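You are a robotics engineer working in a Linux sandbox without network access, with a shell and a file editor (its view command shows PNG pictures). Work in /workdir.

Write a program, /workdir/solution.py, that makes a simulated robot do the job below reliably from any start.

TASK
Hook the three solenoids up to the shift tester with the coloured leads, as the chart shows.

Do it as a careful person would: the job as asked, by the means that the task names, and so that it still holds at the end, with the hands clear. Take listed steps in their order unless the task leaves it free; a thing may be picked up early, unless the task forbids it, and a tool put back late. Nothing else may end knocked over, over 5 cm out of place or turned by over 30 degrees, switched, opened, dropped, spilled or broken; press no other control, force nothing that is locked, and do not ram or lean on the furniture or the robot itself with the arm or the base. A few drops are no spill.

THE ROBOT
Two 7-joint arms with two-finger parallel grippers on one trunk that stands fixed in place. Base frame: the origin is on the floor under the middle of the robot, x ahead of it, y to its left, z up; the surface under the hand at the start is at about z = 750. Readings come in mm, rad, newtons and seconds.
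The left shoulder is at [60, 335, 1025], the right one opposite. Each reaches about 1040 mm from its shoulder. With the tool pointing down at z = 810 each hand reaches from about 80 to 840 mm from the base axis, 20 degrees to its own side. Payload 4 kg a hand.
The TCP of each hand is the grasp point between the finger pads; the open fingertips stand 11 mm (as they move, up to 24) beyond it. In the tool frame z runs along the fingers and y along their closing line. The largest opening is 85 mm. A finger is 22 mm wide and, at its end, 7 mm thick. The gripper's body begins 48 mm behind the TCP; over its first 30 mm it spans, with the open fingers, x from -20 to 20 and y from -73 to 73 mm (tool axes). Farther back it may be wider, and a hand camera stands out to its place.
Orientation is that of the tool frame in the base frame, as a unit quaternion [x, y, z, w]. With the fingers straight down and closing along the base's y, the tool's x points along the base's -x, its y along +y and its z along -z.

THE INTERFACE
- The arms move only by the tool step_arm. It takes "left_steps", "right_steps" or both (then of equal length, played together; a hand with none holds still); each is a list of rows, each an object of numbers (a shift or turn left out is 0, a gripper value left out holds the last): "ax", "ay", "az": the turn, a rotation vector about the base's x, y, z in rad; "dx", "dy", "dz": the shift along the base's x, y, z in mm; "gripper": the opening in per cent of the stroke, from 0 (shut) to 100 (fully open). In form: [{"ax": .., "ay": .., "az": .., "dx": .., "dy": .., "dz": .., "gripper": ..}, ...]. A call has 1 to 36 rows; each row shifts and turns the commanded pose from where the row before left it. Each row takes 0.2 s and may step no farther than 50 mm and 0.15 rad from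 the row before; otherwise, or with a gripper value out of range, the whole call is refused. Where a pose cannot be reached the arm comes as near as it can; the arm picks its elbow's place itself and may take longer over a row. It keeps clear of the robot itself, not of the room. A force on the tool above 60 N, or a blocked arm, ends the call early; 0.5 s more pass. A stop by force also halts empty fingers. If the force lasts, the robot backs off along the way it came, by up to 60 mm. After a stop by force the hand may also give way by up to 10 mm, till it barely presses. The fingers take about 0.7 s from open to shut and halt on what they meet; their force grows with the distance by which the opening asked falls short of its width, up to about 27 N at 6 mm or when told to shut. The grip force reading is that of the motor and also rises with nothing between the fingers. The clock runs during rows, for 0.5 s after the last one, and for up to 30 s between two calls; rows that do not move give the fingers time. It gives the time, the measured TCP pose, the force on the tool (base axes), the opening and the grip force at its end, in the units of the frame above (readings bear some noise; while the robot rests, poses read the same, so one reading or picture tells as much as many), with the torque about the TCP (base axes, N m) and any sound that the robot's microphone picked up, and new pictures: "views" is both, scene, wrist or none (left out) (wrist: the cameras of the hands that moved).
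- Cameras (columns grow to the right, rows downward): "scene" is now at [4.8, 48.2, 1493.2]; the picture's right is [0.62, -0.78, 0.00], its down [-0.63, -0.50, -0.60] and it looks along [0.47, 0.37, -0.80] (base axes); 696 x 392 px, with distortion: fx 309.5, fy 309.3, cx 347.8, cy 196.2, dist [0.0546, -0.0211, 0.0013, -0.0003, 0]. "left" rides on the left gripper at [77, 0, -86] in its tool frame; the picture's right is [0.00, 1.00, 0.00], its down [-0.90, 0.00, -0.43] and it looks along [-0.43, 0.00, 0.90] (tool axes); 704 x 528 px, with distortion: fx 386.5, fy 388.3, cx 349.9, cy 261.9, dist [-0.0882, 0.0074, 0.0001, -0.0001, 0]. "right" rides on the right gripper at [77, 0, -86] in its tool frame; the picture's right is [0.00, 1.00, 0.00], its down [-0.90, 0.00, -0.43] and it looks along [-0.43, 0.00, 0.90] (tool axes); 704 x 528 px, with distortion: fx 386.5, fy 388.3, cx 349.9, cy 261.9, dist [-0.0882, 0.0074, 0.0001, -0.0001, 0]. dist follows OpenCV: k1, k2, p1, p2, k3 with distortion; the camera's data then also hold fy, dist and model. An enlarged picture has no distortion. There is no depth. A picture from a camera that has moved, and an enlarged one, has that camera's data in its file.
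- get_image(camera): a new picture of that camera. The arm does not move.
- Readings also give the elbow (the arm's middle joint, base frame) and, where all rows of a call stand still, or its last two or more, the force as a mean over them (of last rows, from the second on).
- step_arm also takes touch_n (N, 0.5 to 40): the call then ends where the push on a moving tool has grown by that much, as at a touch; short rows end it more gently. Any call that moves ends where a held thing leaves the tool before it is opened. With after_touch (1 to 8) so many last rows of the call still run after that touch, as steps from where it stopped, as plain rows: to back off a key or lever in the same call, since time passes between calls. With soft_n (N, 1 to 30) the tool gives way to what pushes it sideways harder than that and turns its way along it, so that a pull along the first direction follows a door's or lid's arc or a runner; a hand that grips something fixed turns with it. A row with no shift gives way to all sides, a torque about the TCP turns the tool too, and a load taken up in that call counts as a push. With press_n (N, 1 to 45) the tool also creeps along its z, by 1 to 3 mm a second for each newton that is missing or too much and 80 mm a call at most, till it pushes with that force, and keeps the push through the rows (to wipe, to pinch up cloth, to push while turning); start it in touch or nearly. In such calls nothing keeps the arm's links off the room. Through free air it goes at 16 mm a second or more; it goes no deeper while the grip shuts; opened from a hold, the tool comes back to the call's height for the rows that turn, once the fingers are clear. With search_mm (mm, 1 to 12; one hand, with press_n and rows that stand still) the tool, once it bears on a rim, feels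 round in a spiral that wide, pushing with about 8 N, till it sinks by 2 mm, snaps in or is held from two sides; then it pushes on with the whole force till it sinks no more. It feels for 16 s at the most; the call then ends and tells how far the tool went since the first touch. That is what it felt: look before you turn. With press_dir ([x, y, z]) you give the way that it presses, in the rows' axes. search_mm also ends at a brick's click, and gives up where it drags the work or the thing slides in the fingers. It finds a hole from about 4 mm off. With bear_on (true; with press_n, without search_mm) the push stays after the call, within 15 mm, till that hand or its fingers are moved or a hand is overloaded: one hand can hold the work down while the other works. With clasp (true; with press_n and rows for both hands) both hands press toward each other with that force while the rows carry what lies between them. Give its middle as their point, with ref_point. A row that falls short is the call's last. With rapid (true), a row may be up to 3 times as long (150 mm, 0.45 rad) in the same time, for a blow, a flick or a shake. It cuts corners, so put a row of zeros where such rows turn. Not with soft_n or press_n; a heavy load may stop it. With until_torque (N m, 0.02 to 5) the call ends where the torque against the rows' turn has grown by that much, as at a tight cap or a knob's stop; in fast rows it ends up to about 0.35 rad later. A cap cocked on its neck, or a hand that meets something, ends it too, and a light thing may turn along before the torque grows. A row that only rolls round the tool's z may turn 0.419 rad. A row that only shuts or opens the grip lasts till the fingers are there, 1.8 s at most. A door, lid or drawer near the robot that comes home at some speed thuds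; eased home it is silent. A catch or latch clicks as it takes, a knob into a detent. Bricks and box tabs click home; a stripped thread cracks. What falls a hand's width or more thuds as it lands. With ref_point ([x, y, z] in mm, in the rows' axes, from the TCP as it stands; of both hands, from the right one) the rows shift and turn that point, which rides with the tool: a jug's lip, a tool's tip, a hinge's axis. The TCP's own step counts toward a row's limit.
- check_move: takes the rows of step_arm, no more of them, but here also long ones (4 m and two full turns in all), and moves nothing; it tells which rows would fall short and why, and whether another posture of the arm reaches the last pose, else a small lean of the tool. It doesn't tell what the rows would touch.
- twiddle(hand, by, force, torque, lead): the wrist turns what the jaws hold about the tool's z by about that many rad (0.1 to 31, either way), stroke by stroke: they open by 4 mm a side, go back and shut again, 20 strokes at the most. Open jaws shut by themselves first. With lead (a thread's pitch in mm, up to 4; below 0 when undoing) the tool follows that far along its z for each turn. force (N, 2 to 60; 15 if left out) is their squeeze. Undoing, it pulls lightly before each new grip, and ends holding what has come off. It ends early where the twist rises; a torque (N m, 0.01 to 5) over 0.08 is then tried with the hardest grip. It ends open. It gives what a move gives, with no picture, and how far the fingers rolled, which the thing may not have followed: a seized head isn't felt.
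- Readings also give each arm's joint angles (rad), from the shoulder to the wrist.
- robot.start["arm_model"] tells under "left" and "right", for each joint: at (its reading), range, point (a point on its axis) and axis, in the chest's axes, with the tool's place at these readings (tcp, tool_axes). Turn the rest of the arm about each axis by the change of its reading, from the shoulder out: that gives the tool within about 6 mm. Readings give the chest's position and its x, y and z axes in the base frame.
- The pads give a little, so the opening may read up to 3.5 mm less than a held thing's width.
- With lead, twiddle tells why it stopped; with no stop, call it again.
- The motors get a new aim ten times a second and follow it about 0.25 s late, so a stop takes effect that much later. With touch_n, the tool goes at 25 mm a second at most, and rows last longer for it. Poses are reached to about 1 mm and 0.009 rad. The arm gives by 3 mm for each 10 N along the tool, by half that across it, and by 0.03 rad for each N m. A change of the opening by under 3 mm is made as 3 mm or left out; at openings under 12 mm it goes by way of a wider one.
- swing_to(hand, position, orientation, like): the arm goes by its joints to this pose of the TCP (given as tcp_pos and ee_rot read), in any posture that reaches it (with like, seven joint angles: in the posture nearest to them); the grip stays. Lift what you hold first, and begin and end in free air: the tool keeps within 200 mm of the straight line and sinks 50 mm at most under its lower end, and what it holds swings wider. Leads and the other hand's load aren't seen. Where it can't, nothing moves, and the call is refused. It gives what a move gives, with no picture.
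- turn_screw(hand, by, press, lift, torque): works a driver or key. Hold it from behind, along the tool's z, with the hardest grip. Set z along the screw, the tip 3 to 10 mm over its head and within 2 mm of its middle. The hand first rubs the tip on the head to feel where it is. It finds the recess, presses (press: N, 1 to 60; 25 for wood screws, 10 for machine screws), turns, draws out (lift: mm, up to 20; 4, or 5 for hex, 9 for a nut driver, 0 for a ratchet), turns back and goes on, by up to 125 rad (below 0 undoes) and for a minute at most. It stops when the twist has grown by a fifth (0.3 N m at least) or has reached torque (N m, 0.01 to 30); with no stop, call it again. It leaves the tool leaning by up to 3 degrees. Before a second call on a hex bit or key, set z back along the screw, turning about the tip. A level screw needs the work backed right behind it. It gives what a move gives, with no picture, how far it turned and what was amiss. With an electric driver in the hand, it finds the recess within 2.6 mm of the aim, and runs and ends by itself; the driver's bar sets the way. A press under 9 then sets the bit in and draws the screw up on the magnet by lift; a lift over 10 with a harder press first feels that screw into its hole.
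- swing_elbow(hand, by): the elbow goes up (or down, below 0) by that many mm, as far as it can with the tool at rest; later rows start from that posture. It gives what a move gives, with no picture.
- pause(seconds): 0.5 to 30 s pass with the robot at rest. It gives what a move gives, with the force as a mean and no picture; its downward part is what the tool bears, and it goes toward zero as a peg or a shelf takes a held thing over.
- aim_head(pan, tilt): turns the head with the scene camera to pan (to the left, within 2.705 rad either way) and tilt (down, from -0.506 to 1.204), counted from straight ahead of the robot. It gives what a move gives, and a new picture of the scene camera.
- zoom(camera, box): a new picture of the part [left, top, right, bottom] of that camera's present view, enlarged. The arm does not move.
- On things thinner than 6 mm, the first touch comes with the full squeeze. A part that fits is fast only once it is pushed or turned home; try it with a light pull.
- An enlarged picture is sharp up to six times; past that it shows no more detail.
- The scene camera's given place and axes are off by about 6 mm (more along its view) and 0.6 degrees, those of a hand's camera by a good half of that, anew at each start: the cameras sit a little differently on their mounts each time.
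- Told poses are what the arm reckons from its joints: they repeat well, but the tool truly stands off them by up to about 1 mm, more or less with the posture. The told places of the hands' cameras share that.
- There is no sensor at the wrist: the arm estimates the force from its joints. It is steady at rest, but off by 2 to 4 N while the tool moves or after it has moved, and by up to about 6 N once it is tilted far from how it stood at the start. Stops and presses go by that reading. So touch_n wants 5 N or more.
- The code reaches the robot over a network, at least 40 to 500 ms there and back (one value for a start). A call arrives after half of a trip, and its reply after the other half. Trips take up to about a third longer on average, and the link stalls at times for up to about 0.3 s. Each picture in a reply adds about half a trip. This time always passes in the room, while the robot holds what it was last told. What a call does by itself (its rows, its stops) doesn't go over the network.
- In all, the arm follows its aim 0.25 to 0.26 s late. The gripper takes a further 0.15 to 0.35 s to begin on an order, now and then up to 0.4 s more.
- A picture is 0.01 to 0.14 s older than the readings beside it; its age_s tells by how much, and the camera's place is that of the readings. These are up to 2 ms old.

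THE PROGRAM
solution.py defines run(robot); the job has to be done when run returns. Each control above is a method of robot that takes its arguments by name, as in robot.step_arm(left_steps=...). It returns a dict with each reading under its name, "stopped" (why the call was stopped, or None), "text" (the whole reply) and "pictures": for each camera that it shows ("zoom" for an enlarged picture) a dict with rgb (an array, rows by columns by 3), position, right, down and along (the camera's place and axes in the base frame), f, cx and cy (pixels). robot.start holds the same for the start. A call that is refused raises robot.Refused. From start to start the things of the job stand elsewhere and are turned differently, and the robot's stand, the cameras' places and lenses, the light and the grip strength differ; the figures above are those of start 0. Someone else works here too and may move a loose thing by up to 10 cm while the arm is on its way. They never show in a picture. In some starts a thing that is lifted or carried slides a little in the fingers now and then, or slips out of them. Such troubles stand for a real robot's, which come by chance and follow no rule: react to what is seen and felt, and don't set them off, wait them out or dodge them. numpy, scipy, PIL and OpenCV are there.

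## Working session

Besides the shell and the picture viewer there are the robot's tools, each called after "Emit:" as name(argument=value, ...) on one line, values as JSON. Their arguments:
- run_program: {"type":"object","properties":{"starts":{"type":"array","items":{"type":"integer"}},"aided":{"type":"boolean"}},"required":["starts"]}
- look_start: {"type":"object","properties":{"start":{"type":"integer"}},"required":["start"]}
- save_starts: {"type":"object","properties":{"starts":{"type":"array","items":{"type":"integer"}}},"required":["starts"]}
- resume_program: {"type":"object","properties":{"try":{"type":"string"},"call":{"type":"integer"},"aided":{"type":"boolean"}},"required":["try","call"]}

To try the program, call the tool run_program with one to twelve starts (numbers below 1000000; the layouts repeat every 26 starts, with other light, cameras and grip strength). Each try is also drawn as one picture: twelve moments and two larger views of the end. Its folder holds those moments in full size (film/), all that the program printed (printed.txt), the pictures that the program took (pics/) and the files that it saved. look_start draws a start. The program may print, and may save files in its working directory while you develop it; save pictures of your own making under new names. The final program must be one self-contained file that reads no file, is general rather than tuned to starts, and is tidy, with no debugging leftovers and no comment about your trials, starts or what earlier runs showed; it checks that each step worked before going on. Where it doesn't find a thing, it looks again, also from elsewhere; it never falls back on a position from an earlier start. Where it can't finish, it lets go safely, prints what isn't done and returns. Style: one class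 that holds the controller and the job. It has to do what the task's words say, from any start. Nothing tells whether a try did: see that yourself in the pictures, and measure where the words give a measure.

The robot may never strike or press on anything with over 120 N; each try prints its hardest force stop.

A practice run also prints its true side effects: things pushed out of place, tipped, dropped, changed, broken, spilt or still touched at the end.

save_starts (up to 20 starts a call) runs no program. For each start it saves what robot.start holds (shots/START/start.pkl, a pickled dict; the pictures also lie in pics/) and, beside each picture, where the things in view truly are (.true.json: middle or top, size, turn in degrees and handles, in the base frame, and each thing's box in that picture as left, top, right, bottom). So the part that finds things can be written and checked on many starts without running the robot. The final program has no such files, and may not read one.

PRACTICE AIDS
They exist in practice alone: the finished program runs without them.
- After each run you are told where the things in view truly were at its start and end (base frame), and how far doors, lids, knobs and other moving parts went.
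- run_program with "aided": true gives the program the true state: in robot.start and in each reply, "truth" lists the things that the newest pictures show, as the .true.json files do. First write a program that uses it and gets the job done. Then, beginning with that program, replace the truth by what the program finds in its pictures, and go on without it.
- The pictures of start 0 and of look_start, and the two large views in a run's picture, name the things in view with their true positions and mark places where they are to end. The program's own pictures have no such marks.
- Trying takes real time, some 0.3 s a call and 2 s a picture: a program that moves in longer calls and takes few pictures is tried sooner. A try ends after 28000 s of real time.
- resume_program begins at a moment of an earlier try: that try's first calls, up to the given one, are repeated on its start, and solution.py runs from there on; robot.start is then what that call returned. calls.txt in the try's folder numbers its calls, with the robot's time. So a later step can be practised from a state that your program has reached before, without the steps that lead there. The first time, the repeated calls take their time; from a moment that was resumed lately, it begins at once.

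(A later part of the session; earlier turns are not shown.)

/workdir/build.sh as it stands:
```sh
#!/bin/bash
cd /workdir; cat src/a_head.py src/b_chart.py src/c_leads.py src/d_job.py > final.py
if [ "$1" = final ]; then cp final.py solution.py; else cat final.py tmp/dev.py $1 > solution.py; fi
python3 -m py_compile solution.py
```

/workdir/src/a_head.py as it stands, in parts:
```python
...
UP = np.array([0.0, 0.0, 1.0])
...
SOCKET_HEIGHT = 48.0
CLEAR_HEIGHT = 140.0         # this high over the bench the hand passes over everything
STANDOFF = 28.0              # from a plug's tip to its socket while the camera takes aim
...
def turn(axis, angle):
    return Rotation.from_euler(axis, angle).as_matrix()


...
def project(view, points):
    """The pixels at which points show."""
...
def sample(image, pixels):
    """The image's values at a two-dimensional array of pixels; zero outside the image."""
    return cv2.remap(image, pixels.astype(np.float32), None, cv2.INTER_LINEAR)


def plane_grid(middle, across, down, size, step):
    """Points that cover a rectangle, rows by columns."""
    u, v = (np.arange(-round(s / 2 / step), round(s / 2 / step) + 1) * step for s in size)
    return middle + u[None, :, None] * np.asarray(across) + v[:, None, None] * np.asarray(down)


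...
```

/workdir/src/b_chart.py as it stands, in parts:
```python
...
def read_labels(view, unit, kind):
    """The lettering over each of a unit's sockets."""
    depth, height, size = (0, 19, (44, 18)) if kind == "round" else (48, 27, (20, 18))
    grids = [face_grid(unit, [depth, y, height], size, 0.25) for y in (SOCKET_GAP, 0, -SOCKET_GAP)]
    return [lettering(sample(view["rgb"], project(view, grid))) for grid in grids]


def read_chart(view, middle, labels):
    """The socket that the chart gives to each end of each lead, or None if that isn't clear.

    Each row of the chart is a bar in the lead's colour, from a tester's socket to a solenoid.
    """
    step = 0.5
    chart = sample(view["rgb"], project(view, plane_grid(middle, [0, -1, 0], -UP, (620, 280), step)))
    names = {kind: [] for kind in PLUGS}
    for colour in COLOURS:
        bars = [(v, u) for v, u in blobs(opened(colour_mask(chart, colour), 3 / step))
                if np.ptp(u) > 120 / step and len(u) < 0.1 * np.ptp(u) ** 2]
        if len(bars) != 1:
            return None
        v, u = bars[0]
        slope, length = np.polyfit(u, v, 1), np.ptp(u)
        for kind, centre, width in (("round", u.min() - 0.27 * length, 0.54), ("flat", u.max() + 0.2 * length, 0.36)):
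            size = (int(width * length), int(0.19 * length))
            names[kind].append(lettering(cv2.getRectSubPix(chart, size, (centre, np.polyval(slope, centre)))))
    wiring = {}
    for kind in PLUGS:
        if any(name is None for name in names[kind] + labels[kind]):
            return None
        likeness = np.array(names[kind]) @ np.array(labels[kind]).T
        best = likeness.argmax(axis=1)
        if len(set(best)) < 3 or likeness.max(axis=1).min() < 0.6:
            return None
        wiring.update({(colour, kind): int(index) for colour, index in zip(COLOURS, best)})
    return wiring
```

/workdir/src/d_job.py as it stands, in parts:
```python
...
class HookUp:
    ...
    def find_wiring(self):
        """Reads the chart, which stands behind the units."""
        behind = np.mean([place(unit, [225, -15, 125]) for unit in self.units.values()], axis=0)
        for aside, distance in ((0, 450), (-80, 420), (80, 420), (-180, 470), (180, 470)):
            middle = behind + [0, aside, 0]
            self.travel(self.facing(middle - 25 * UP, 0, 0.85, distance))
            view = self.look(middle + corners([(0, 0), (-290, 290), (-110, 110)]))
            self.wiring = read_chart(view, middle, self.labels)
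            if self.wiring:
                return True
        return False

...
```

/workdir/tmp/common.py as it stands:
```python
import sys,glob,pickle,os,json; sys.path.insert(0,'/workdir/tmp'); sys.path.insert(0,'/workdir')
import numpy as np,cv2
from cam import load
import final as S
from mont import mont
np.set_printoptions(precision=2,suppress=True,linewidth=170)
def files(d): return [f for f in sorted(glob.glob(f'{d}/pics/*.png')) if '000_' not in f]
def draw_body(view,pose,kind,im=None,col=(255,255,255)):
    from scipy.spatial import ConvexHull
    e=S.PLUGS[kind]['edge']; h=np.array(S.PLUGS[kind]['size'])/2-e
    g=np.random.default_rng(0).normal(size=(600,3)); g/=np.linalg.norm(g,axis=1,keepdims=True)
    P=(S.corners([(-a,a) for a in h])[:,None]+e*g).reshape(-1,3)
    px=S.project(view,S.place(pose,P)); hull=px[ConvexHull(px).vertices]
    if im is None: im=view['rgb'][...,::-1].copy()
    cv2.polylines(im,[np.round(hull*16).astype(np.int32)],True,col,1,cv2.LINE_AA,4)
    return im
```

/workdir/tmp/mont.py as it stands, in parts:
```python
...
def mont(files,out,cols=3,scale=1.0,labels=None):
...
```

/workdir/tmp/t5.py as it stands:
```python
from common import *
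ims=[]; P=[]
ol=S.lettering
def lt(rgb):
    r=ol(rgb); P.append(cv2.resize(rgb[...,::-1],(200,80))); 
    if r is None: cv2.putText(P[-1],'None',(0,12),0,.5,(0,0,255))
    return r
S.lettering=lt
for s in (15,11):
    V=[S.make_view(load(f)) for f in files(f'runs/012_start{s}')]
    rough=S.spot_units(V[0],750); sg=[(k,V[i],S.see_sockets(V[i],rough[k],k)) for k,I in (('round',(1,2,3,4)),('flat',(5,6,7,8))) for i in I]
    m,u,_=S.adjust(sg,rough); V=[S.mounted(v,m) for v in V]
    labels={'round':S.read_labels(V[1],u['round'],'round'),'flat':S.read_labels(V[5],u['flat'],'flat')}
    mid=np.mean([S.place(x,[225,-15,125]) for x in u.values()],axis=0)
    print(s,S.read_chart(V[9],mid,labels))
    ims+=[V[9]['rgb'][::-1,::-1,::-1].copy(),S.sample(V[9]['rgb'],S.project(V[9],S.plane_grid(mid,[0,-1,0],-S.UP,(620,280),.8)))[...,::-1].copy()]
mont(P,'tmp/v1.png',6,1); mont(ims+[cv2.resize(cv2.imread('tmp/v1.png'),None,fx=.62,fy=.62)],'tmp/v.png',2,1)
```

View /workdir/tmp/v.png

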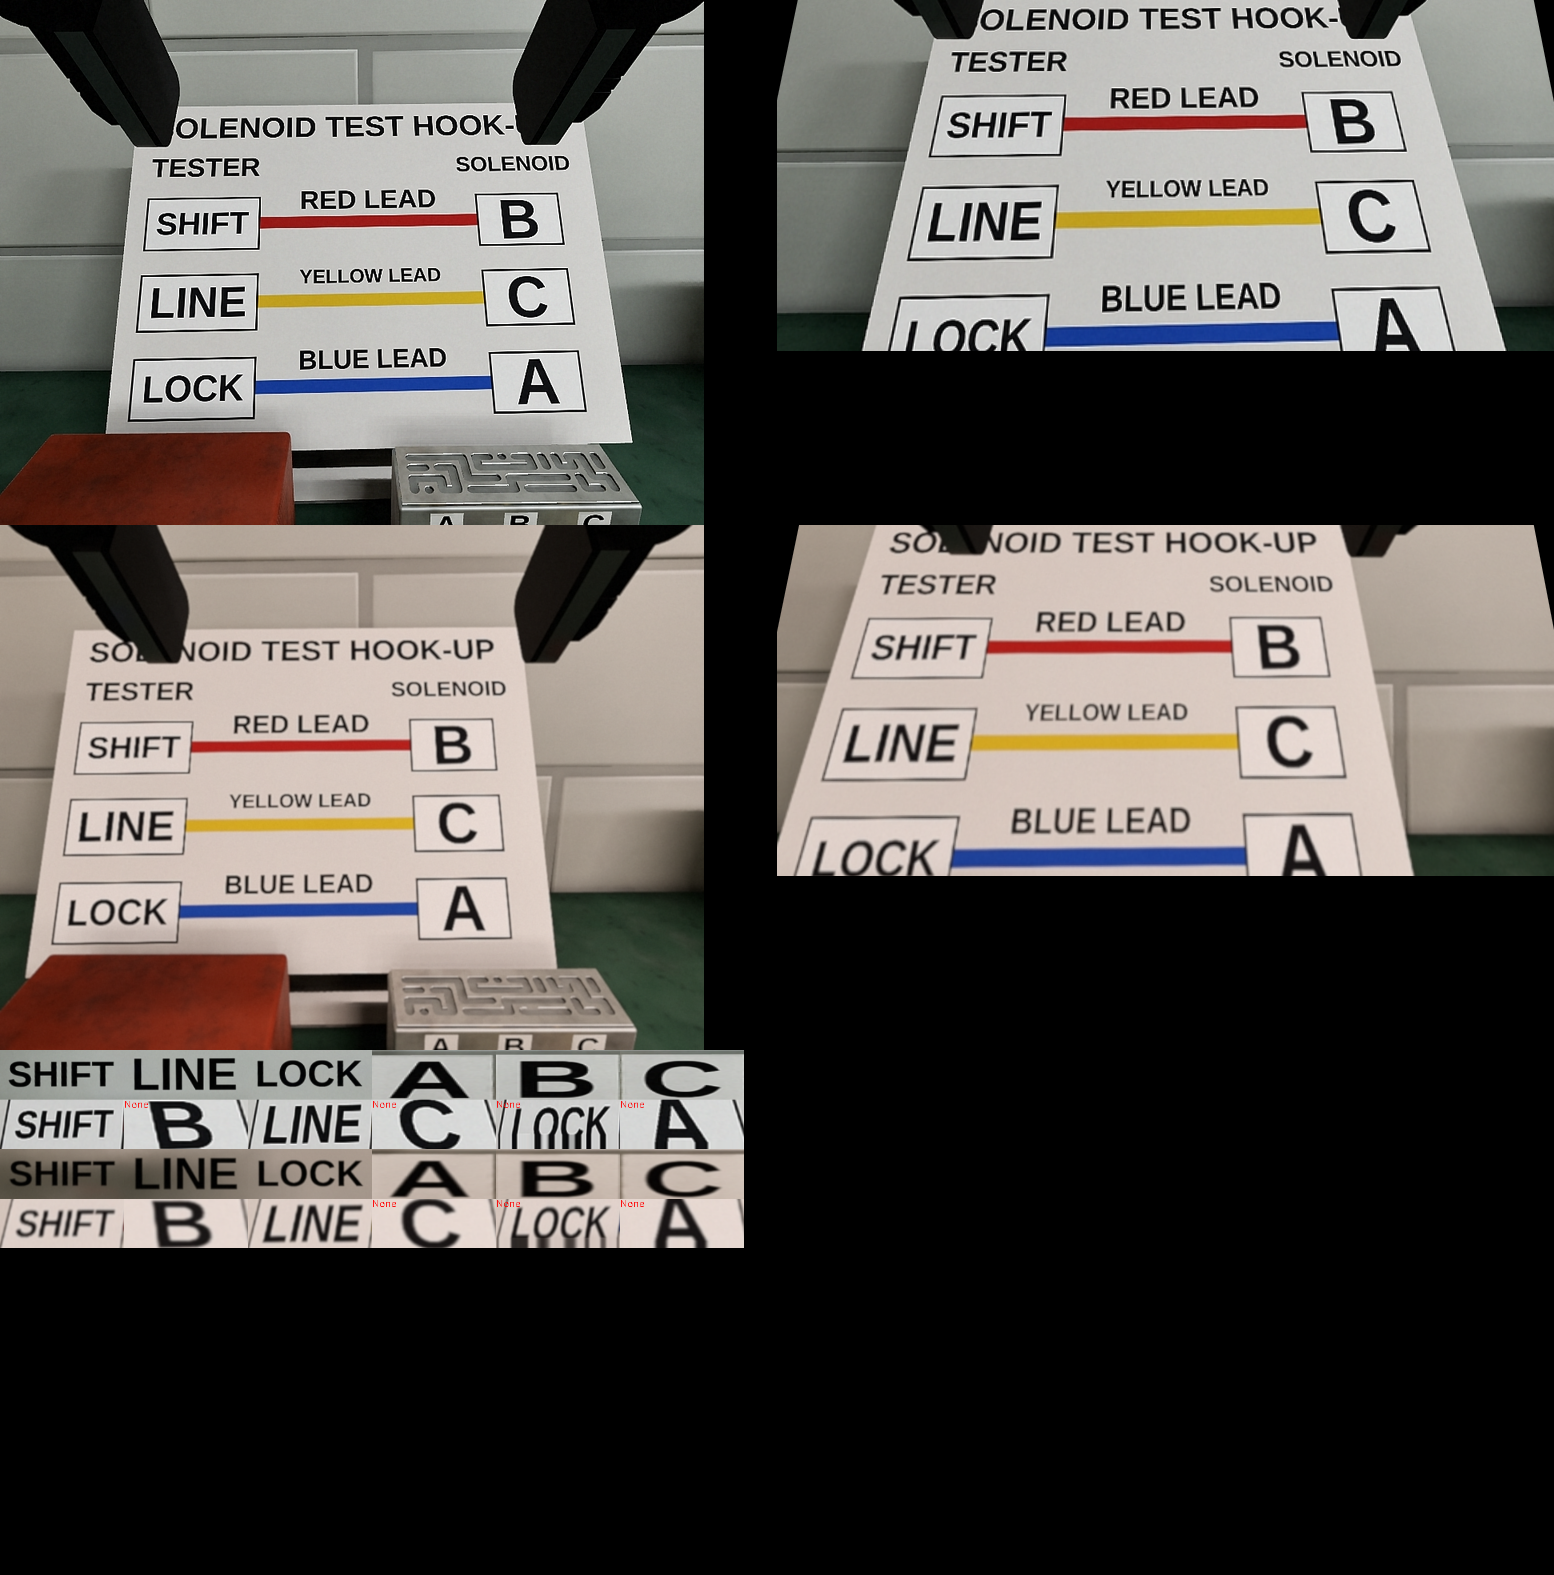

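```bash
cd /workdir; python3 - <<'E'
s=open('src/b_chart.py').read()
s=s.replace('(48, 27, (20, 18))','(48, 26, (18, 21))')
s=s.replace('''    chart = sample(view["rgb"], project(view, plane_grid(middle, [0, -1, 0], -UP, (620, 280), step)))''','''    grid = plane_grid(middle, [0, -1, 0], turn("y", CHART_LEAN) @ -UP, (620, 320), step)
    chart = sample(view["rgb"], project(view, grid))''')
s=s.replace('(("round", u.min() - 0.27 * length, 0.54), ("flat", u.max() + 0.2 * length, 0.36))','(("round", u.min() - 0.26 * length, 0.5), ("flat", u.max() + 0.2 * length, 0.3))').replace('int(0.19 * length)','int(0.28 * length)')
open('src/b_chart.py','w').write(s)
E
sed -i 's/^CLEAR_HEIGHT/CHART_LEAN = 0.55\n&/' src/a_head.py; sed -i 's/\[225, -15, 125\]/[215, -15, 105]/; s/self.facing(middle - 25 \* UP, 0, 0.85, distance)/self.facing(middle, 0, 0.8, distance)/' src/d_job.py; ./build.sh; sed -i 's/\[225,-15,125\]/[215,-15,105]/; s/-S.UP,(620,280)/S.turn("y",.55)@-S.UP,(620,320)/' tmp/t5.py; cat >> tmp/t5.py <<'E'
mont(ims[1::2]+[cv2.resize(cv2.imread('tmp/v1.png'),None,fx=.62,fy=.62)],'tmp/v.png',3,.8)
E
python3 tmp/t5.py
```

```text
15 {('red', 'round'): 0, ('yellow', 'round'): 1, ('blue', 'round'): 2, ('red', 'flat'): 1, ('yellow', 'flat'): 2, ('blue', 'flat'): 0}
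11 {('red', 'round'): 0, ('yellow', 'round'): 1, ('blue', 'round'): 2, ('red', 'flat'): 1, ('yellow', 'flat'): 2, ('blue', 'flat'): 0}
```

View /workdir/tmp/v.png

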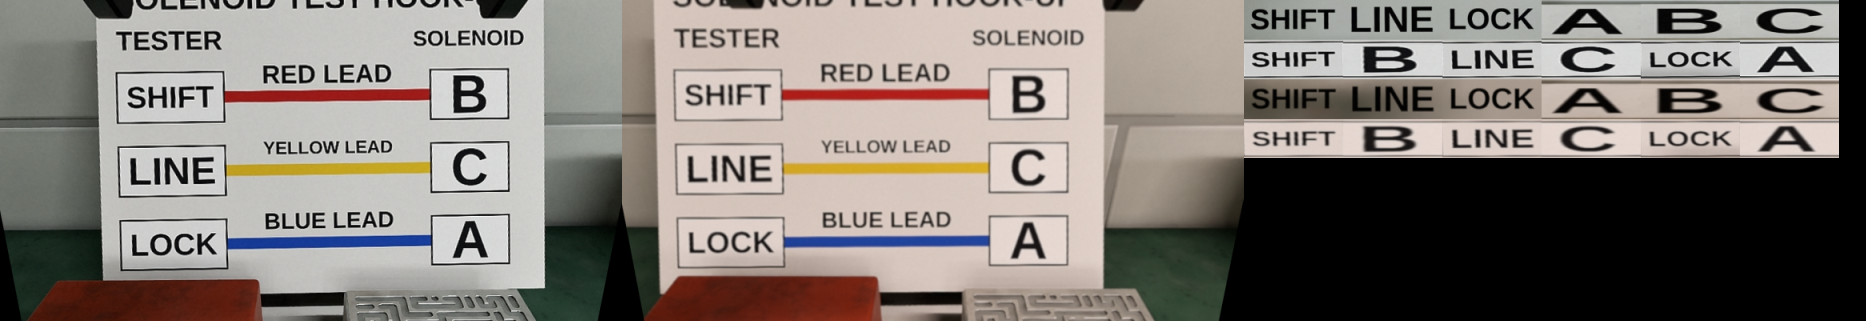

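```bash
cd /workdir && cat build.sh && wc -l src/*.py && cat src/a_head.py src/b_chart.py
```

```text
#!/bin/bash
cd /workdir; cat src/a_head.py src/b_chart.py src/c_leads.py src/d_job.py > final.py
if [ "$1" = final ]; then cp final.py solution.py; else cat final.py tmp/dev.py $1 > solution.py; fi
python3 -m py_compile solution.py
  313 src/a_head.py
   55 src/b_chart.py
  202 src/c_leads.py
  365 src/d_job.py
  935 total
"""Hooks three solenoids up to the shift tester with the coloured leads, as the chart shows.

The left arm does the work, led by its hand camera. Lengths are in mm, angles in rad.
A pose is a pair (position, rotation matrix) in the base frame. The x axis of a plug runs
along its nose, that of a unit (the tester, the valve body) into its sockets.
"""
import itertools

import cv2
import numpy as np
from scipy import ndimage
from scipy.optimize import least_squares
from scipy.spatial import cKDTree
from scipy.spatial.transform import Rotation

UP = np.array([0.0, 0.0, 1.0])
FINGERS_DOWN = np.diag([-1.0, 1.0, -1.0])
STROKE = 85.0
BENCH_Z = 750.0
LEAN = 0.26                  # the fingers lean toward a plug's nose by this much
SOCKET_GAP = 45.0
SOCKET_HEIGHT = 48.0
CHART_LEAN = 0.55
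CLEAR_HEIGHT = 140.0         # this high over the bench the hand passes over everything
STANDOFF = 28.0              # from a plug's tip to its socket while the camera takes aim
WIDEST_YAW = 2.6
MOST_STEPS = 14
# Where the hand surveys the bench from (x, y and z from the foot of the units, and its lean).
STATIONS = [(-220, 0, 340, 0.2), (-300, 170, 330, 0.1), (-170, -170, 310, 0.1),
            (-130, 250, 290, 0.1), (-330, -190, 330, 0.0), (-210, -110, 170, 0.6), (-400, 60, 330, 0.0)]
WORK_POSTURE = [-1.06, 0.79, -1.66, 1.67, -2.2, -1.36, -0.66]   # leaves the wrist room to turn both ways

# A plug's body (length, width, height), the radius of its edges and the length of its nose.
PLUGS = {"round": {"size": (28.0, 15.0, 15.0), "edge": 3.5, "nose": 10.0},
         "flat": {"size": (26.0, 20.0, 15.0), "edge": 2.0, "nose": 9.0}}

RELIEF_RADIUS = 4.3
CABLE = 4.5

# The boxes that the units fill, as ranges of x, y and z from the middle socket.
BOXES = {"round": [((0, 84), (-84, 84), (-48, 52)), ((20, 64), (-104, 104), (-48, -40))],
         "flat": [((0, 48), (-58, 58), (-13, 13)), ((47, 108), (-73, 73), (-48, 42)), ((38, 118), (-96, 96), (-48, -36))]}
SEATED_BOX = ((-45, 0), (-11, 11), (-8, 8))

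# Each lead's colour, as the channel that is strong in it and the one that is weak.
COLOURS = {"red": (0, 1), "yellow": (0, 2), "blue": (2, 0)}


# ---------------------------------------------------------------- geometry

def turn(axis, angle):
    return Rotation.from_euler(axis, angle).as_matrix()


def tool_axes(yaw, lean=LEAN):
    """The tool with its camera behind the fingers, which lean toward the heading yaw."""
    return turn("z", yaw) @ turn("y", -lean) @ FINGERS_DOWN


def heading(vector):
    return float(np.arctan2(vector[1], vector[0]))


def unit_vector(vector):
    return vector / max(np.linalg.norm(vector), 1e-9)


def place(pose, points):
    """Points given in the frame of a pose, in the base frame."""
    return np.asarray(points, float) @ pose[1].T + pose[0]


def local(pose, points):
    """Points given in the base frame, in the frame of a pose."""
    return (np.asarray(points, float) - pose[0]) @ pose[1]


def chain(pose, inner):
    """A pose given in the frame of another, in the base frame."""
    return place(pose, inner[0]), pose[1] @ inner[1]


def inverse(pose):
    return -pose[0] @ pose[1], pose[1].T


def shifted(pose, shift):
    return pose[0] + shift, pose[1]


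def corners(box):
    return np.array(list(itertools.product(*box)), float)


def yaw_of(axes):
    """The heading that the tool faces."""
    return heading([axes[1, 1], -axes[0, 1]])


def poses_between(start, end, stride):
    """Evenly spaced poses of the tool from one to another; its heading never passes through the back."""
    yaws = [yaw_of(start[1]), yaw_of(end[1])]
    upright = turn("z", -yaws[0]) @ start[1]
    tilt = Rotation.from_matrix(turn("z", -yaws[1]) @ end[1] @ upright.T).as_rotvec()
    shift = end[0] - start[0]
    count = int(max(np.linalg.norm(shift) / stride, np.hypot(yaws[1] - yaws[0], np.linalg.norm(tilt)) / 0.11)) + 1
    return [(start[0] + t * shift, turn("z", np.interp(t, (0, 1), yaws)) @ Rotation.from_rotvec(t * tilt).as_matrix() @ upright)
            for t in np.linspace(0, 1, count + 1)]


def rows_between(start, end, stride):
    poses = poses_between(start, end, stride)
    return [row(b[0] - a[0], Rotation.from_matrix(b[1] @ a[1].T).as_rotvec()) for a, b in zip(poses, poses[1:])]


def row(shift, twist=(0, 0, 0)):
    return dict(zip(("dx", "dy", "dz", "ax", "ay", "az"), map(float, np.r_[shift, twist])))


# ---------------------------------------------------------------- cameras

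def make_view(picture):
    left, _, right = np.linalg.svd(np.column_stack([picture[k] for k in ("right", "down", "along")]))
    told = (np.array(picture["position"], float), left @ right)
    return {"rgb": picture["rgb"], "told": told, "pose": told,
            "f": np.array([picture["f"], picture.get("fy", picture["f"])]),
            "c": np.array([picture["cx"], picture["cy"]]),
            "dist": np.array(picture.get("dist", np.zeros(5)), float)}


def mounted(view, error):
    """The view with the error of the camera's mount (a shift and a turn) taken out."""
    position, axes = view["told"]
    return dict(view, pose=(position + axes @ error[:3], axes @ Rotation.from_rotvec(error[3:]).as_matrix()))


def project(view, points):
    """The pixels at which points show."""
    seen = local(view["pose"], points)
    flat = np.clip(seen[..., :2] / np.maximum(seen[..., 2:], 1.0), -1.6, 1.6)
    x, y = flat[..., 0], flat[..., 1]
    k1, k2, p1, p2, k3 = view["dist"]
    r2 = x * x + y * y
    gain = 1 + r2 * (k1 + r2 * (k2 + r2 * k3))
    bent = np.stack([x * gain + 2 * p1 * x * y + p2 * (r2 + 2 * x * x),
                     y * gain + 2 * p2 * x * y + p1 * (r2 + 2 * y * y)], axis=-1)
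    return bent * view["f"] + view["c"]


def box_round(view, points):
    """The part of a view to enlarge, so that it shows the points."""
    pixels = project(view, points)
    whole = np.array(view["rgb"].shape[1::-1])
    size = whole * np.clip((np.ptp(pixels, axis=0) / whole).max(), 1 / 6, 1)
    corner = np.clip((pixels.min(axis=0) + pixels.max(axis=0) - size) / 2, 0, whole - size)
    return np.r_[corner, corner + size].astype(int).tolist()


def sample(image, pixels):
    """The image's values at a two-dimensional array of pixels; zero outside the image."""
    return cv2.remap(image, pixels.astype(np.float32), None, cv2.INTER_LINEAR)


def plane_grid(middle, across, down, size, step):
    """Points that cover a rectangle, rows by columns."""
    u, v = (np.arange(-round(s / 2 / step), round(s / 2 / step) + 1) * step for s in size)
    return middle + u[None, :, None] * np.asarray(across) + v[:, None, None] * np.asarray(down)


def face_grid(unit, middle, size, step):
    """A grid on a unit's front, as one who faces it sees it."""
    return plane_grid(place(unit, middle), -unit[1][:, 1], -UP, size, step)


def grey(rgb):
    return rgb.astype(np.float32).mean(axis=2)


def disc(diameter):
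    size = int(diameter) // 2 * 2 + 1
    return cv2.getStructuringElement(cv2.MORPH_ELLIPSE, (size, size))


def opened(mask, diameter):
    return cv2.morphologyEx(mask.astype(np.uint8), cv2.MORPH_OPEN, disc(diameter)) > 0


def blobs(mask, smallest=1, largest=np.inf):
    """The row and column indices of each connected patch within the given areas."""
    labels, _ = ndimage.label(mask, np.ones((3, 3)))
    patches = ndimage.value_indices(labels, ignore_value=0).values()
    return [patch for patch in patches if smallest <= len(patch[0]) <= largest]


def colour_mask(rgb, colour):
    red, green, blue = np.moveaxis(cv2.GaussianBlur(rgb.astype(np.float32), (0, 0), 0.6), 2, 0)
    if colour == "red":
        return (red > 1.45 * green + 8) & (red > 1.45 * blue + 8) & (green - blue < 0.3 * (red - blue))
    if colour == "yellow":
        return (green > 1.4 * blue + 10) & (red > 0.92 * green) & (green > 0.6 * red)
    return (blue > 1.18 * green + 8) & (blue > 1.5 * red + 8)


# ---------------------------------------------------------------- the tester and the valve body

def rows_of_three(points):
    """The poses of all rows of three among the points that are spaced like sockets, best first."""
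    rows = []
    for a, b, c in itertools.permutations(points, 3):
        if a[1] > c[1] and np.linalg.norm(a - c) < 2.5 * SOCKET_GAP:
            misfit = abs(np.linalg.norm(a - c) / 2 - SOCKET_GAP) + np.linalg.norm((a + c) / 2 - b)
            if misfit < 9 and abs(heading(a - c) - np.pi / 2) < 0.8:
                rows.append((misfit, (b, turn("z", heading(a - c) - np.pi / 2))))
    return [pose for _, pose in sorted(rows, key=lambda entry: entry[0])]


def spot_units(view, bench):
    """Rough poses of the units that an overview shows, by the kind of plug that they take."""
    step = 1.0
    grid = plane_grid(np.array([700.0, view["pose"][0][1], bench + SOCKET_HEIGHT]),
                      [0, -1, 0], [-1, 0, 0], (900, 600), step)
    plan = sample(view["rgb"], project(view, grid))
    shade = cv2.GaussianBlur(grey(plan), (0, 0), 1.0)
    ground = cv2.morphologyEx(shade, cv2.MORPH_CLOSE, np.ones((1, 29)))
    dark = opened((shade < 0.55 * ground) & (ground > 50), 9)
    found = {}
    for pose in rows_of_three([grid[b].mean(axis=0) for b in blobs(dark, 120, 800)]):
        lid = plane_grid(place(pose, [40, 0, 52]), pose[1][:, 1], pose[1][:, 0], (130, 40), 5)
        if colour_mask(sample(view["rgb"], project(view, lid)), "red").mean() > 0.5:
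            found.setdefault("round", pose)
    brass = opened(colour_mask(plan, "yellow"), 11)
    for pose in rows_of_three([grid[b].mean(axis=0) for b in blobs(brass, 250, 2000)]):
        found.setdefault("flat", (place(pose, [-42, 0, 0]), pose[1]))
    return found


def sockets_of(unit):
    """The middles of a unit's sockets, from left to right."""
    return place(unit, [[0, SOCKET_GAP, 0], [0, 0, 0], [0, -SOCKET_GAP, 0]])


def socket_pattern(kind, step):
    """What a socket looks like from the front: a dark disc, or a light rim round a dark slot."""
    size = (18.4, 23) if kind == "round" else (18, 12)
    x, y, _ = np.moveaxis(np.abs(plane_grid(np.zeros(3), [1, 0, 0], [0, 1, 0], size, step)), 2, 0)
    if kind == "round":
        pattern = np.clip((np.hypot(x, y) - 8.5) / step + 0.5, 0, 1)
    else:
        beyond = np.maximum(x - 6.95, y - 3.95)
        pattern = np.exp(-(beyond / 0.4) ** 2) + 0.2 * (beyond > 0)
    return pattern.astype(np.float32)


def match_socket(view, unit, kind, size):
    """How well each place on a unit's front looks like a socket, with the grid of those places."""
    step = 0.2
    pattern = socket_pattern(kind, step)
    grid = face_grid(unit, [0, 0, 0], size, step)
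    scores = cv2.matchTemplate(grey(sample(view["rgb"], project(view, grid))), pattern, cv2.TM_CCOEFF_NORMED)
    rows, columns = np.array(pattern.shape) // 2
    return scores, grid[rows:-rows, columns:-columns]


def peak(scores, grid):
    """The highest score, and its place in the grid to a fraction of a cell."""
    cell = np.array(np.unravel_index(scores[1:-1, 1:-1].argmax(), np.subtract(scores.shape, 2))) + 1
    point = grid[tuple(cell)]
    for way in np.eye(2, dtype=int):
        before, top, after = (scores[tuple(cell + k * way)] for k in (-1, 0, 1))
        share = np.clip((before - after) / min(2 * (before + after - 2 * top), -1e-9), -0.5, 0.5)
        point = point + share * (grid[tuple(way)] - grid[0, 0])
    return scores[tuple(cell)], point


def see_sockets(view, unit, kind):
    """The pixels of a unit's three sockets in a view, or None."""
    ray = unit_vector(unit[0] - view["pose"][0])
    slack, gap = 20, round(SOCKET_GAP / 0.2)
    matches = []
    for depth in range(-24, 25, 8):
        scores, grid = match_socket(view, (unit[0] + depth * ray, unit[1]), kind, (170, 100))
        near = cv2.dilate(scores, np.ones((slack + 1, slack + 1)))
        together = (near[:, :-2 * gap] + scores[:, gap:-gap] + near[:, 2 * gap:])[slack:-slack, slack:-slack]
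        top, left = np.unravel_index(together.argmax(), together.shape)
        windows = [np.s_[top:top + 2 * slack, left + k * gap:left + k * gap + 2 * slack] for k in range(3)]
        matches.append(list(zip(*(peak(scores[window], grid[window]) for window in windows))))
    scores, points = max(matches, key=lambda match: sum(match[0]))
    return project(view, np.array(points)) if min(scores) > 0.6 else None


def adjust(sightings, units):
    """The error of the camera's mount and the units' poses that best explain all sightings.

    Also gives the worst misfit, in mm at the sockets.
    """
    kinds = list(units)

    def poses(values):
        return {kind: (v[:3], turn("z", v[3])) for kind, v in zip(kinds, values[6:].reshape(-1, 4))}

    def misfits(values):
        trial = poses(values)
        return np.concatenate([
            (project(mounted(view, values[:6]), sockets_of(trial[kind])) - pixels).ravel()
            * np.linalg.norm(view["told"][0] - units[kind][0]) / view["f"][0]
            for kind, view, pixels in sightings])

    first = np.concatenate([np.zeros(6)] + [np.r_[units[k][0], heading(units[k][1][:, 0])] for k in kinds])
    spread = np.r_[[3.0] * 3, [0.005] * 3, np.tile([30, 30, 30, 0.2], len(kinds))]
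    best = least_squares(lambda v: np.r_[misfits(v) / 0.25, (v - first) / spread], first,
                         x_scale=spread, loss="soft_l1", f_scale=2.0).x
    return best[:6], poses(best), np.abs(misfits(best)).max()



# ---------------------------------------------------------------- the chart

def lettering(rgb):
    """The dark lettering that stands free within a patch, scaled for comparison; None if there is none."""
    shade = grey(rgb)
    height, width = shade.shape
    ink = shade < (np.percentile(shade, 85) + np.percentile(shade, 3)) / 2
    glyphs = [(v, u) for v, u in blobs(ink)
              if np.ptp(v) > 0.25 * height and 0 < v.min() and v.max() < height - 1 and 0 < u.min() and u.max() < width - 1]
    if not glyphs:
        return None
    v, u = np.concatenate(glyphs, axis=1)
    cut = cv2.resize(shade[v.min():v.max() + 1, u.min():u.max() + 1], (48, 16), interpolation=cv2.INTER_AREA)
    cut = cv2.GaussianBlur(cut, (0, 0), 1.0)
    return unit_vector((cut - cut.mean()).ravel())


def read_labels(view, unit, kind):
    """The lettering over each of a unit's sockets."""
    depth, height, size = (0, 19, (44, 18)) if kind == "round" else (48, 26, (18, 21))
    grids = [face_grid(unit, [depth, y, height], size, 0.25) for y in (SOCKET_GAP, 0, -SOCKET_GAP)]
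    return [lettering(sample(view["rgb"], project(view, grid))) for grid in grids]


def read_chart(view, middle, labels):
    """The socket that the chart gives to each end of each lead, or None if that isn't clear.

    Each row of the chart is a bar in the lead's colour, from a tester's socket to a solenoid.
    """
    step = 0.5
    grid = plane_grid(middle, [0, -1, 0], turn("y", CHART_LEAN) @ -UP, (620, 320), step)
    chart = sample(view["rgb"], project(view, grid))
    names = {kind: [] for kind in PLUGS}
    for colour in COLOURS:
        bars = [(v, u) for v, u in blobs(opened(colour_mask(chart, colour), 3 / step))
                if np.ptp(u) > 120 / step and len(u) < 0.1 * np.ptp(u) ** 2]
        if len(bars) != 1:
            return None
        v, u = bars[0]
        slope, length = np.polyfit(u, v, 1), np.ptp(u)
        for kind, centre, width in (("round", u.min() - 0.26 * length, 0.5), ("flat", u.max() + 0.2 * length, 0.3)):
            size = (int(width * length), int(0.28 * length))
            names[kind].append(lettering(cv2.getRectSubPix(chart, size, (centre, np.polyval(slope, centre)))))
    wiring = {}
    for kind in PLUGS:
        if any(name is None for name in names[kind] + labels[kind]):
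            return None
        likeness = np.array(names[kind]) @ np.array(labels[kind]).T
        best = likeness.argmax(axis=1)
        if len(set(best)) < 3 or likeness.max(axis=1).min() < 0.6:
            return None
        wiring.update({(colour, kind): int(index) for colour, index in zip(COLOURS, best)})
    return wiring
```

```bash
cd /workdir && cat src/c_leads.py
```

```text
# ---------------------------------------------------------------- the plugs

def thick_parts(mask, step):
    """The parts of a mask that are too thick for a cable."""
    filled = cv2.morphologyEx(mask.astype(np.uint8), cv2.MORPH_CLOSE, disc(1.5 / step))
    return cv2.distanceTransform(filled, cv2.DIST_L2, 5) * step > 4.0


def grazing_planes(camera, grid, mask, margin):
    """The unit normals of planes through the camera that graze a patch of a grid from all sides."""
    middle = grid[len(grid) // 2, len(grid) // 2]
    step = np.linalg.norm(grid[0, 1] - grid[0, 0])
    angles = np.arange(48) * np.pi / 24
    ways = (np.outer(np.cos(angles), grid[0, 1] - grid[0, 0]) + np.outer(np.sin(angles), grid[1, 0] - grid[0, 0])) / step
    reach = ((grid[mask & ~ndimage.binary_erosion(mask)] - middle) @ ways.T).max(axis=0) + margin * step
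    normals = ways - np.outer(reach, middle - camera) / np.sum((middle - camera) ** 2)
    return normals / np.linalg.norm(normals, axis=1, keepdims=True)


def outlines(view, colour, near):
    """The planes that graze the plug's body near a point, and those that graze the notch in its outline.

    Seen from behind, that notch is the black strain relief.
    """
    camera, axes = view["pose"]
    step = np.linalg.norm(near - camera) / 1300
    across = unit_vector(np.cross(axes[:, 1], near - camera))
    grid = plane_grid(near, across, unit_vector(np.cross(near - camera, across)), (70, 70), step)
    rgb = sample(view["rgb"], project(view, grid))
    mask = colour_mask(rgb, colour)
    cores = blobs(thick_parts(mask, step))
    if not cores:
        return None, None
    away = np.ones(mask.shape, np.uint8)
    away[min(cores, key=lambda core: np.linalg.norm(grid[core].mean(axis=0) - near))] = 0
    strong, weak = (cv2.GaussianBlur(rgb[..., k].astype(np.float32), (0, 0), 0.7) for k in COLOURS[colour])
    crisp = strong - weak > 0.5 * cv2.dilate(strong - weak, disc(7))
    body = opened(mask & crisp, 0.6 / step) & (cv2.distanceTransform(away, cv2.DIST_L2, 5) * step < 15)
    parts = [part for part in blobs(body) if not away[part].all()]
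    if not parts:
        return None, None
    body = np.zeros_like(body)
    body[tuple(np.concatenate(parts, axis=1))] = True
    hull = cv2.fillConvexPoly(np.zeros_like(away), cv2.convexHull(np.argwhere(body)[:, ::-1].astype(np.int32)), 1)
    notch = opened((hull > 0) & ~body, 1.5 / step)
    gaps = blobs(notch, 8 / step ** 2)
    if gaps:
        notch[:] = False
        notch[min(gaps, key=lambda gap: gap[0].mean())] = True
    return grazing_planes(camera, grid, body, 0.7), grazing_planes(camera, grid, notch, -0.2) if gaps else None


def fit_plug(camera, body, relief, kind, first, spread):
    """The pose near a first guess in which a plug just grazes the given planes, and its misfit.

    The spread tells how far each shift and turn, in the plug's own axes, may go from the guess.
    """
    half, edge = np.array(PLUGS[kind]["size"]) / 2, PLUGS[kind]["edge"]

    def pose(values):
        return place(first, values[:3]), first[1] @ Rotation.from_rotvec(values[3:]).as_matrix()

    def gaps(values):
        position, axes = pose(values)
        box = body @ (position - camera) + np.abs(body @ axes) @ (half - edge) + edge
        ring = relief @ (position - half[0] * axes[:, 0] - camera) + RELIEF_RADIUS * np.linalg.norm(relief @ axes[:, 1:], axis=1)
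        return np.r_[box, ring]

    best = least_squares(lambda v: np.r_[gaps(v) / 0.2, v / spread], np.zeros(6), x_scale=spread, loss="soft_l1").x
    return pose(best), float(np.abs(gaps(best)).mean())


def cable_share(view, colour, plug):
    """How much of the strip behind a plug shows its cable."""
    strip = plane_grid(place(plug, [-34, 0, 0]) - 3 * UP, plug[1][:, 0], np.cross(UP, plug[1][:, 0]), (18, 16), 0.5)
    return colour_mask(sample(view["rgb"], project(view, strip)), colour).mean()


def see_plug(view, colour, near, bench):
    """The kind, pose and misfit of the plug that lies on the bench near a point, or None."""
    body, _ = outlines(view, colour, near)
    if body is None:
        return None
    fits = []
    for (kind, roll), yaw in itertools.product((("round", 0), ("flat", 0), ("flat", np.pi / 2)), (-1.0, 0.0, 1.0)):
        rolled = np.abs(turn("x", roll))
        first = (np.r_[near[:2], bench + (rolled @ PLUGS[kind]["size"])[2] / 2], turn("z", yaw) @ turn("x", roll))
        spread = np.r_[rolled @ [30, 30, 0.5], rolled @ [0.005, 0.005, 2.0]]
        fits.append((kind, *fit_plug(view["pose"][0], body, body[:0], kind, first, spread)))
    kind, plug, misfit = min(fits, key=lambda fit: fit[2])
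    plug = max(plug, (plug[0], turn("z", np.pi) @ plug[1]), key=lambda pose: cable_share(view, colour, pose))
    return (kind, plug, misfit) if misfit < 1.0 and cable_share(view, colour, plug) > 0.04 else None


def see_held(view, colour, kind, guess):
    """The pose of the plug between the fingers, or None. Its sides are left out: they mirror in the pads."""
    body, relief = outlines(view, colour, guess[0])
    if relief is None:
        return None
    along, across, up = guess[1].T
    plug, misfit = fit_plug(view["pose"][0], body[np.abs(body @ across) < 0.3], relief[relief @ (along + up) > 0.4],
                            kind, guess, np.array([8, 5, 8, 0.005, 0.2, 0.005]))
    return plug if misfit < 0.12 else None


def is_home(view, colour, kind, socket):
    """Whether a plug of that colour shows with its body up against the socket."""
    home = (place(socket, [-PLUGS[kind]["size"][0] / 2, 0, 0]), socket[1])
    body, _ = outlines(view, colour, home[0])
    if body is None:
        return False
    plug, misfit = fit_plug(view["pose"][0], body, body[:0], kind, home, np.array([10, 2, 0.5, 0.03, 0.03, 0.05]))
    return misfit < 0.8 and np.abs(local(home, plug[0])).max() < 2.5


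def width_of(plug, kind):
    """The width of a plug as it lies."""
    return np.abs(np.cross(UP, plug[1][:, 0]) @ plug[1]) @ PLUGS[kind]["size"]


# ---------------------------------------------------------------- room for the hand

def mark_leads(view, solids):
    """The view with masks of where the leads show and of where nothing hides the bench."""
    height, width = view["rgb"].shape[:2]
    x, y = (np.arange(width) - view["c"][0]) / view["f"][0], (np.arange(height)[:, None] - view["c"][1]) / view["f"][1]
    clear = ((y < 0.11) | ((np.abs(x) < 0.27) & (y < 0.5))).astype(np.uint8)
    for pose, box in solids:
        pixels = project(view, place(pose, corners(np.add(box, [-3, 3]))))
        cv2.fillConvexPoly(clear, cv2.convexHull(np.round(pixels).astype(np.int32)), 0)
    leads = {colour: colour_mask(view["rgb"], colour).astype(np.uint8) & clear for colour in COLOURS}
    return dict(view, clear=clear, leads=leads)


def plug_spots(view, colour, area):
    """The points of a grid over the bench at which a lead is about as thick as a plug."""
    mask = sample(view["leads"][colour], project(view, area))
    return [area[core].mean(axis=0) for core in blobs(thick_parts(mask, 1.0), 25, 900)]


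def filled(views, colour, points, least=1):
    """Which points show as that lead in every view that sees them."""
    seen = shown = 0
    for view in views:
        pixels = project(view, points).reshape(-1, points.shape[-2], 2)
        clear = sample(view["clear"], pixels)
        seen, shown = seen + clear, shown + (sample(view["leads"][colour], pixels) & clear)
    return ((shown == seen) & (seen >= least)).reshape(points.shape[:-1])


def clutter(views, colours, spot, width):
    """How many probes meet these leads where the fingers go down on both sides of a thing at a spot."""
    probes = [(x, side * (width / 2 + y), z) for z in (2.5, 7, 13, 20, 28, 36, 44) for side in (-1, 1)
              for x in np.arange(-15 - 0.25 * z, 11, 2.0) for y in np.arange(2.0, 15 if z < 5 else 22, 1.5)]
    return sum(int(filled(views, colour, place(spot, probes), least=2).sum()) for colour in colours)


def hand_hull(gap):
    """Points on the outside of the hand, in the tool frame."""
    levels = np.arange(24.0, -130, -6)
    breadth = np.interp(-levels, (-24, -16, 6, 26, 50, 70), (gap / 2 + 8, gap / 2 + 16, gap / 2 + 18, gap / 2 + 32, 62, 68))
    depth = np.interp(-levels, (14, 26, 78, 90), (11, 20, 20, 40))
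    rim = [(a, b) for a, b in itertools.product(np.linspace(-1, 1, 5), np.linspace(-1, 1, 9)) if 1 in (abs(a), abs(b))]
    gripper = [(a * x, b * y, z) for z, y, x in zip(levels, breadth, depth) for a, b in rim]
    camera = itertools.product((55, 77, 100), (-28, 0, 28), (-112, -90, -66))
    return np.array(gripper + list(camera))


def clearance(solids, tool, gap):
    """How far the hand stays from the solids at this pose and on its way down to it."""
    points = place(tool, hand_hull(gap))
    least = np.inf
    for pose, box in solids:
        inner, box = local(pose, points), np.array(box)
        beyond = np.maximum(inner - box[:, 1], (box[:, 0] - inner) * [1, 1, 0] - [0, 0, 1e3])
        least = min(least, (np.linalg.norm(np.maximum(beyond, 0), axis=1) + np.minimum(beyond.max(axis=1), 0)).min())
    return least


def plug_grip(plug, bench):
    """The tool's pose with the fingertips on the bench, on both sides of a plug."""
    yaw = heading(plug[1][:, 0])
    return np.r_[plug[0][:2], bench] + turn("z", yaw) @ [-7.0, 0, 26.0], tool_axes(yaw)


def cable_spots(views, colour, plug, bench):
    """Poses along the middle of a plug's cable where it lies on the bench, the nearest to the plug first."""
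    grid = plane_grid(np.r_[plug[0][:2], bench + CABLE / 2], [1, 0, 0], [0, 1, 0], (560, 560), 1.0)
    lying = filled(views, colour, grid, least=2)
    points = grid[lying & (ndimage.distance_transform_edt(~thick_parts(lying, 1.0)) > 24)]
    tree, spots = cKDTree(points), []
    for point in sorted(points, key=lambda p: np.linalg.norm(p - plug[0])):
        if np.linalg.norm(point - plug[0]) < 36 or any(np.linalg.norm(point - spot[0]) < 8 for spot in spots):
            continue
        piece = points[tree.query_ball_point(point, 12)]
        if len(piece) > 30:
            spreads, ways = np.linalg.eigh(np.cov(piece[:, :2].T))
            if spreads[0] < 5 and spreads[1] > 25:
                spots.append((np.r_[piece.mean(axis=0)[:2], bench], turn("z", heading(ways[:, 1]))))
    return spots
```

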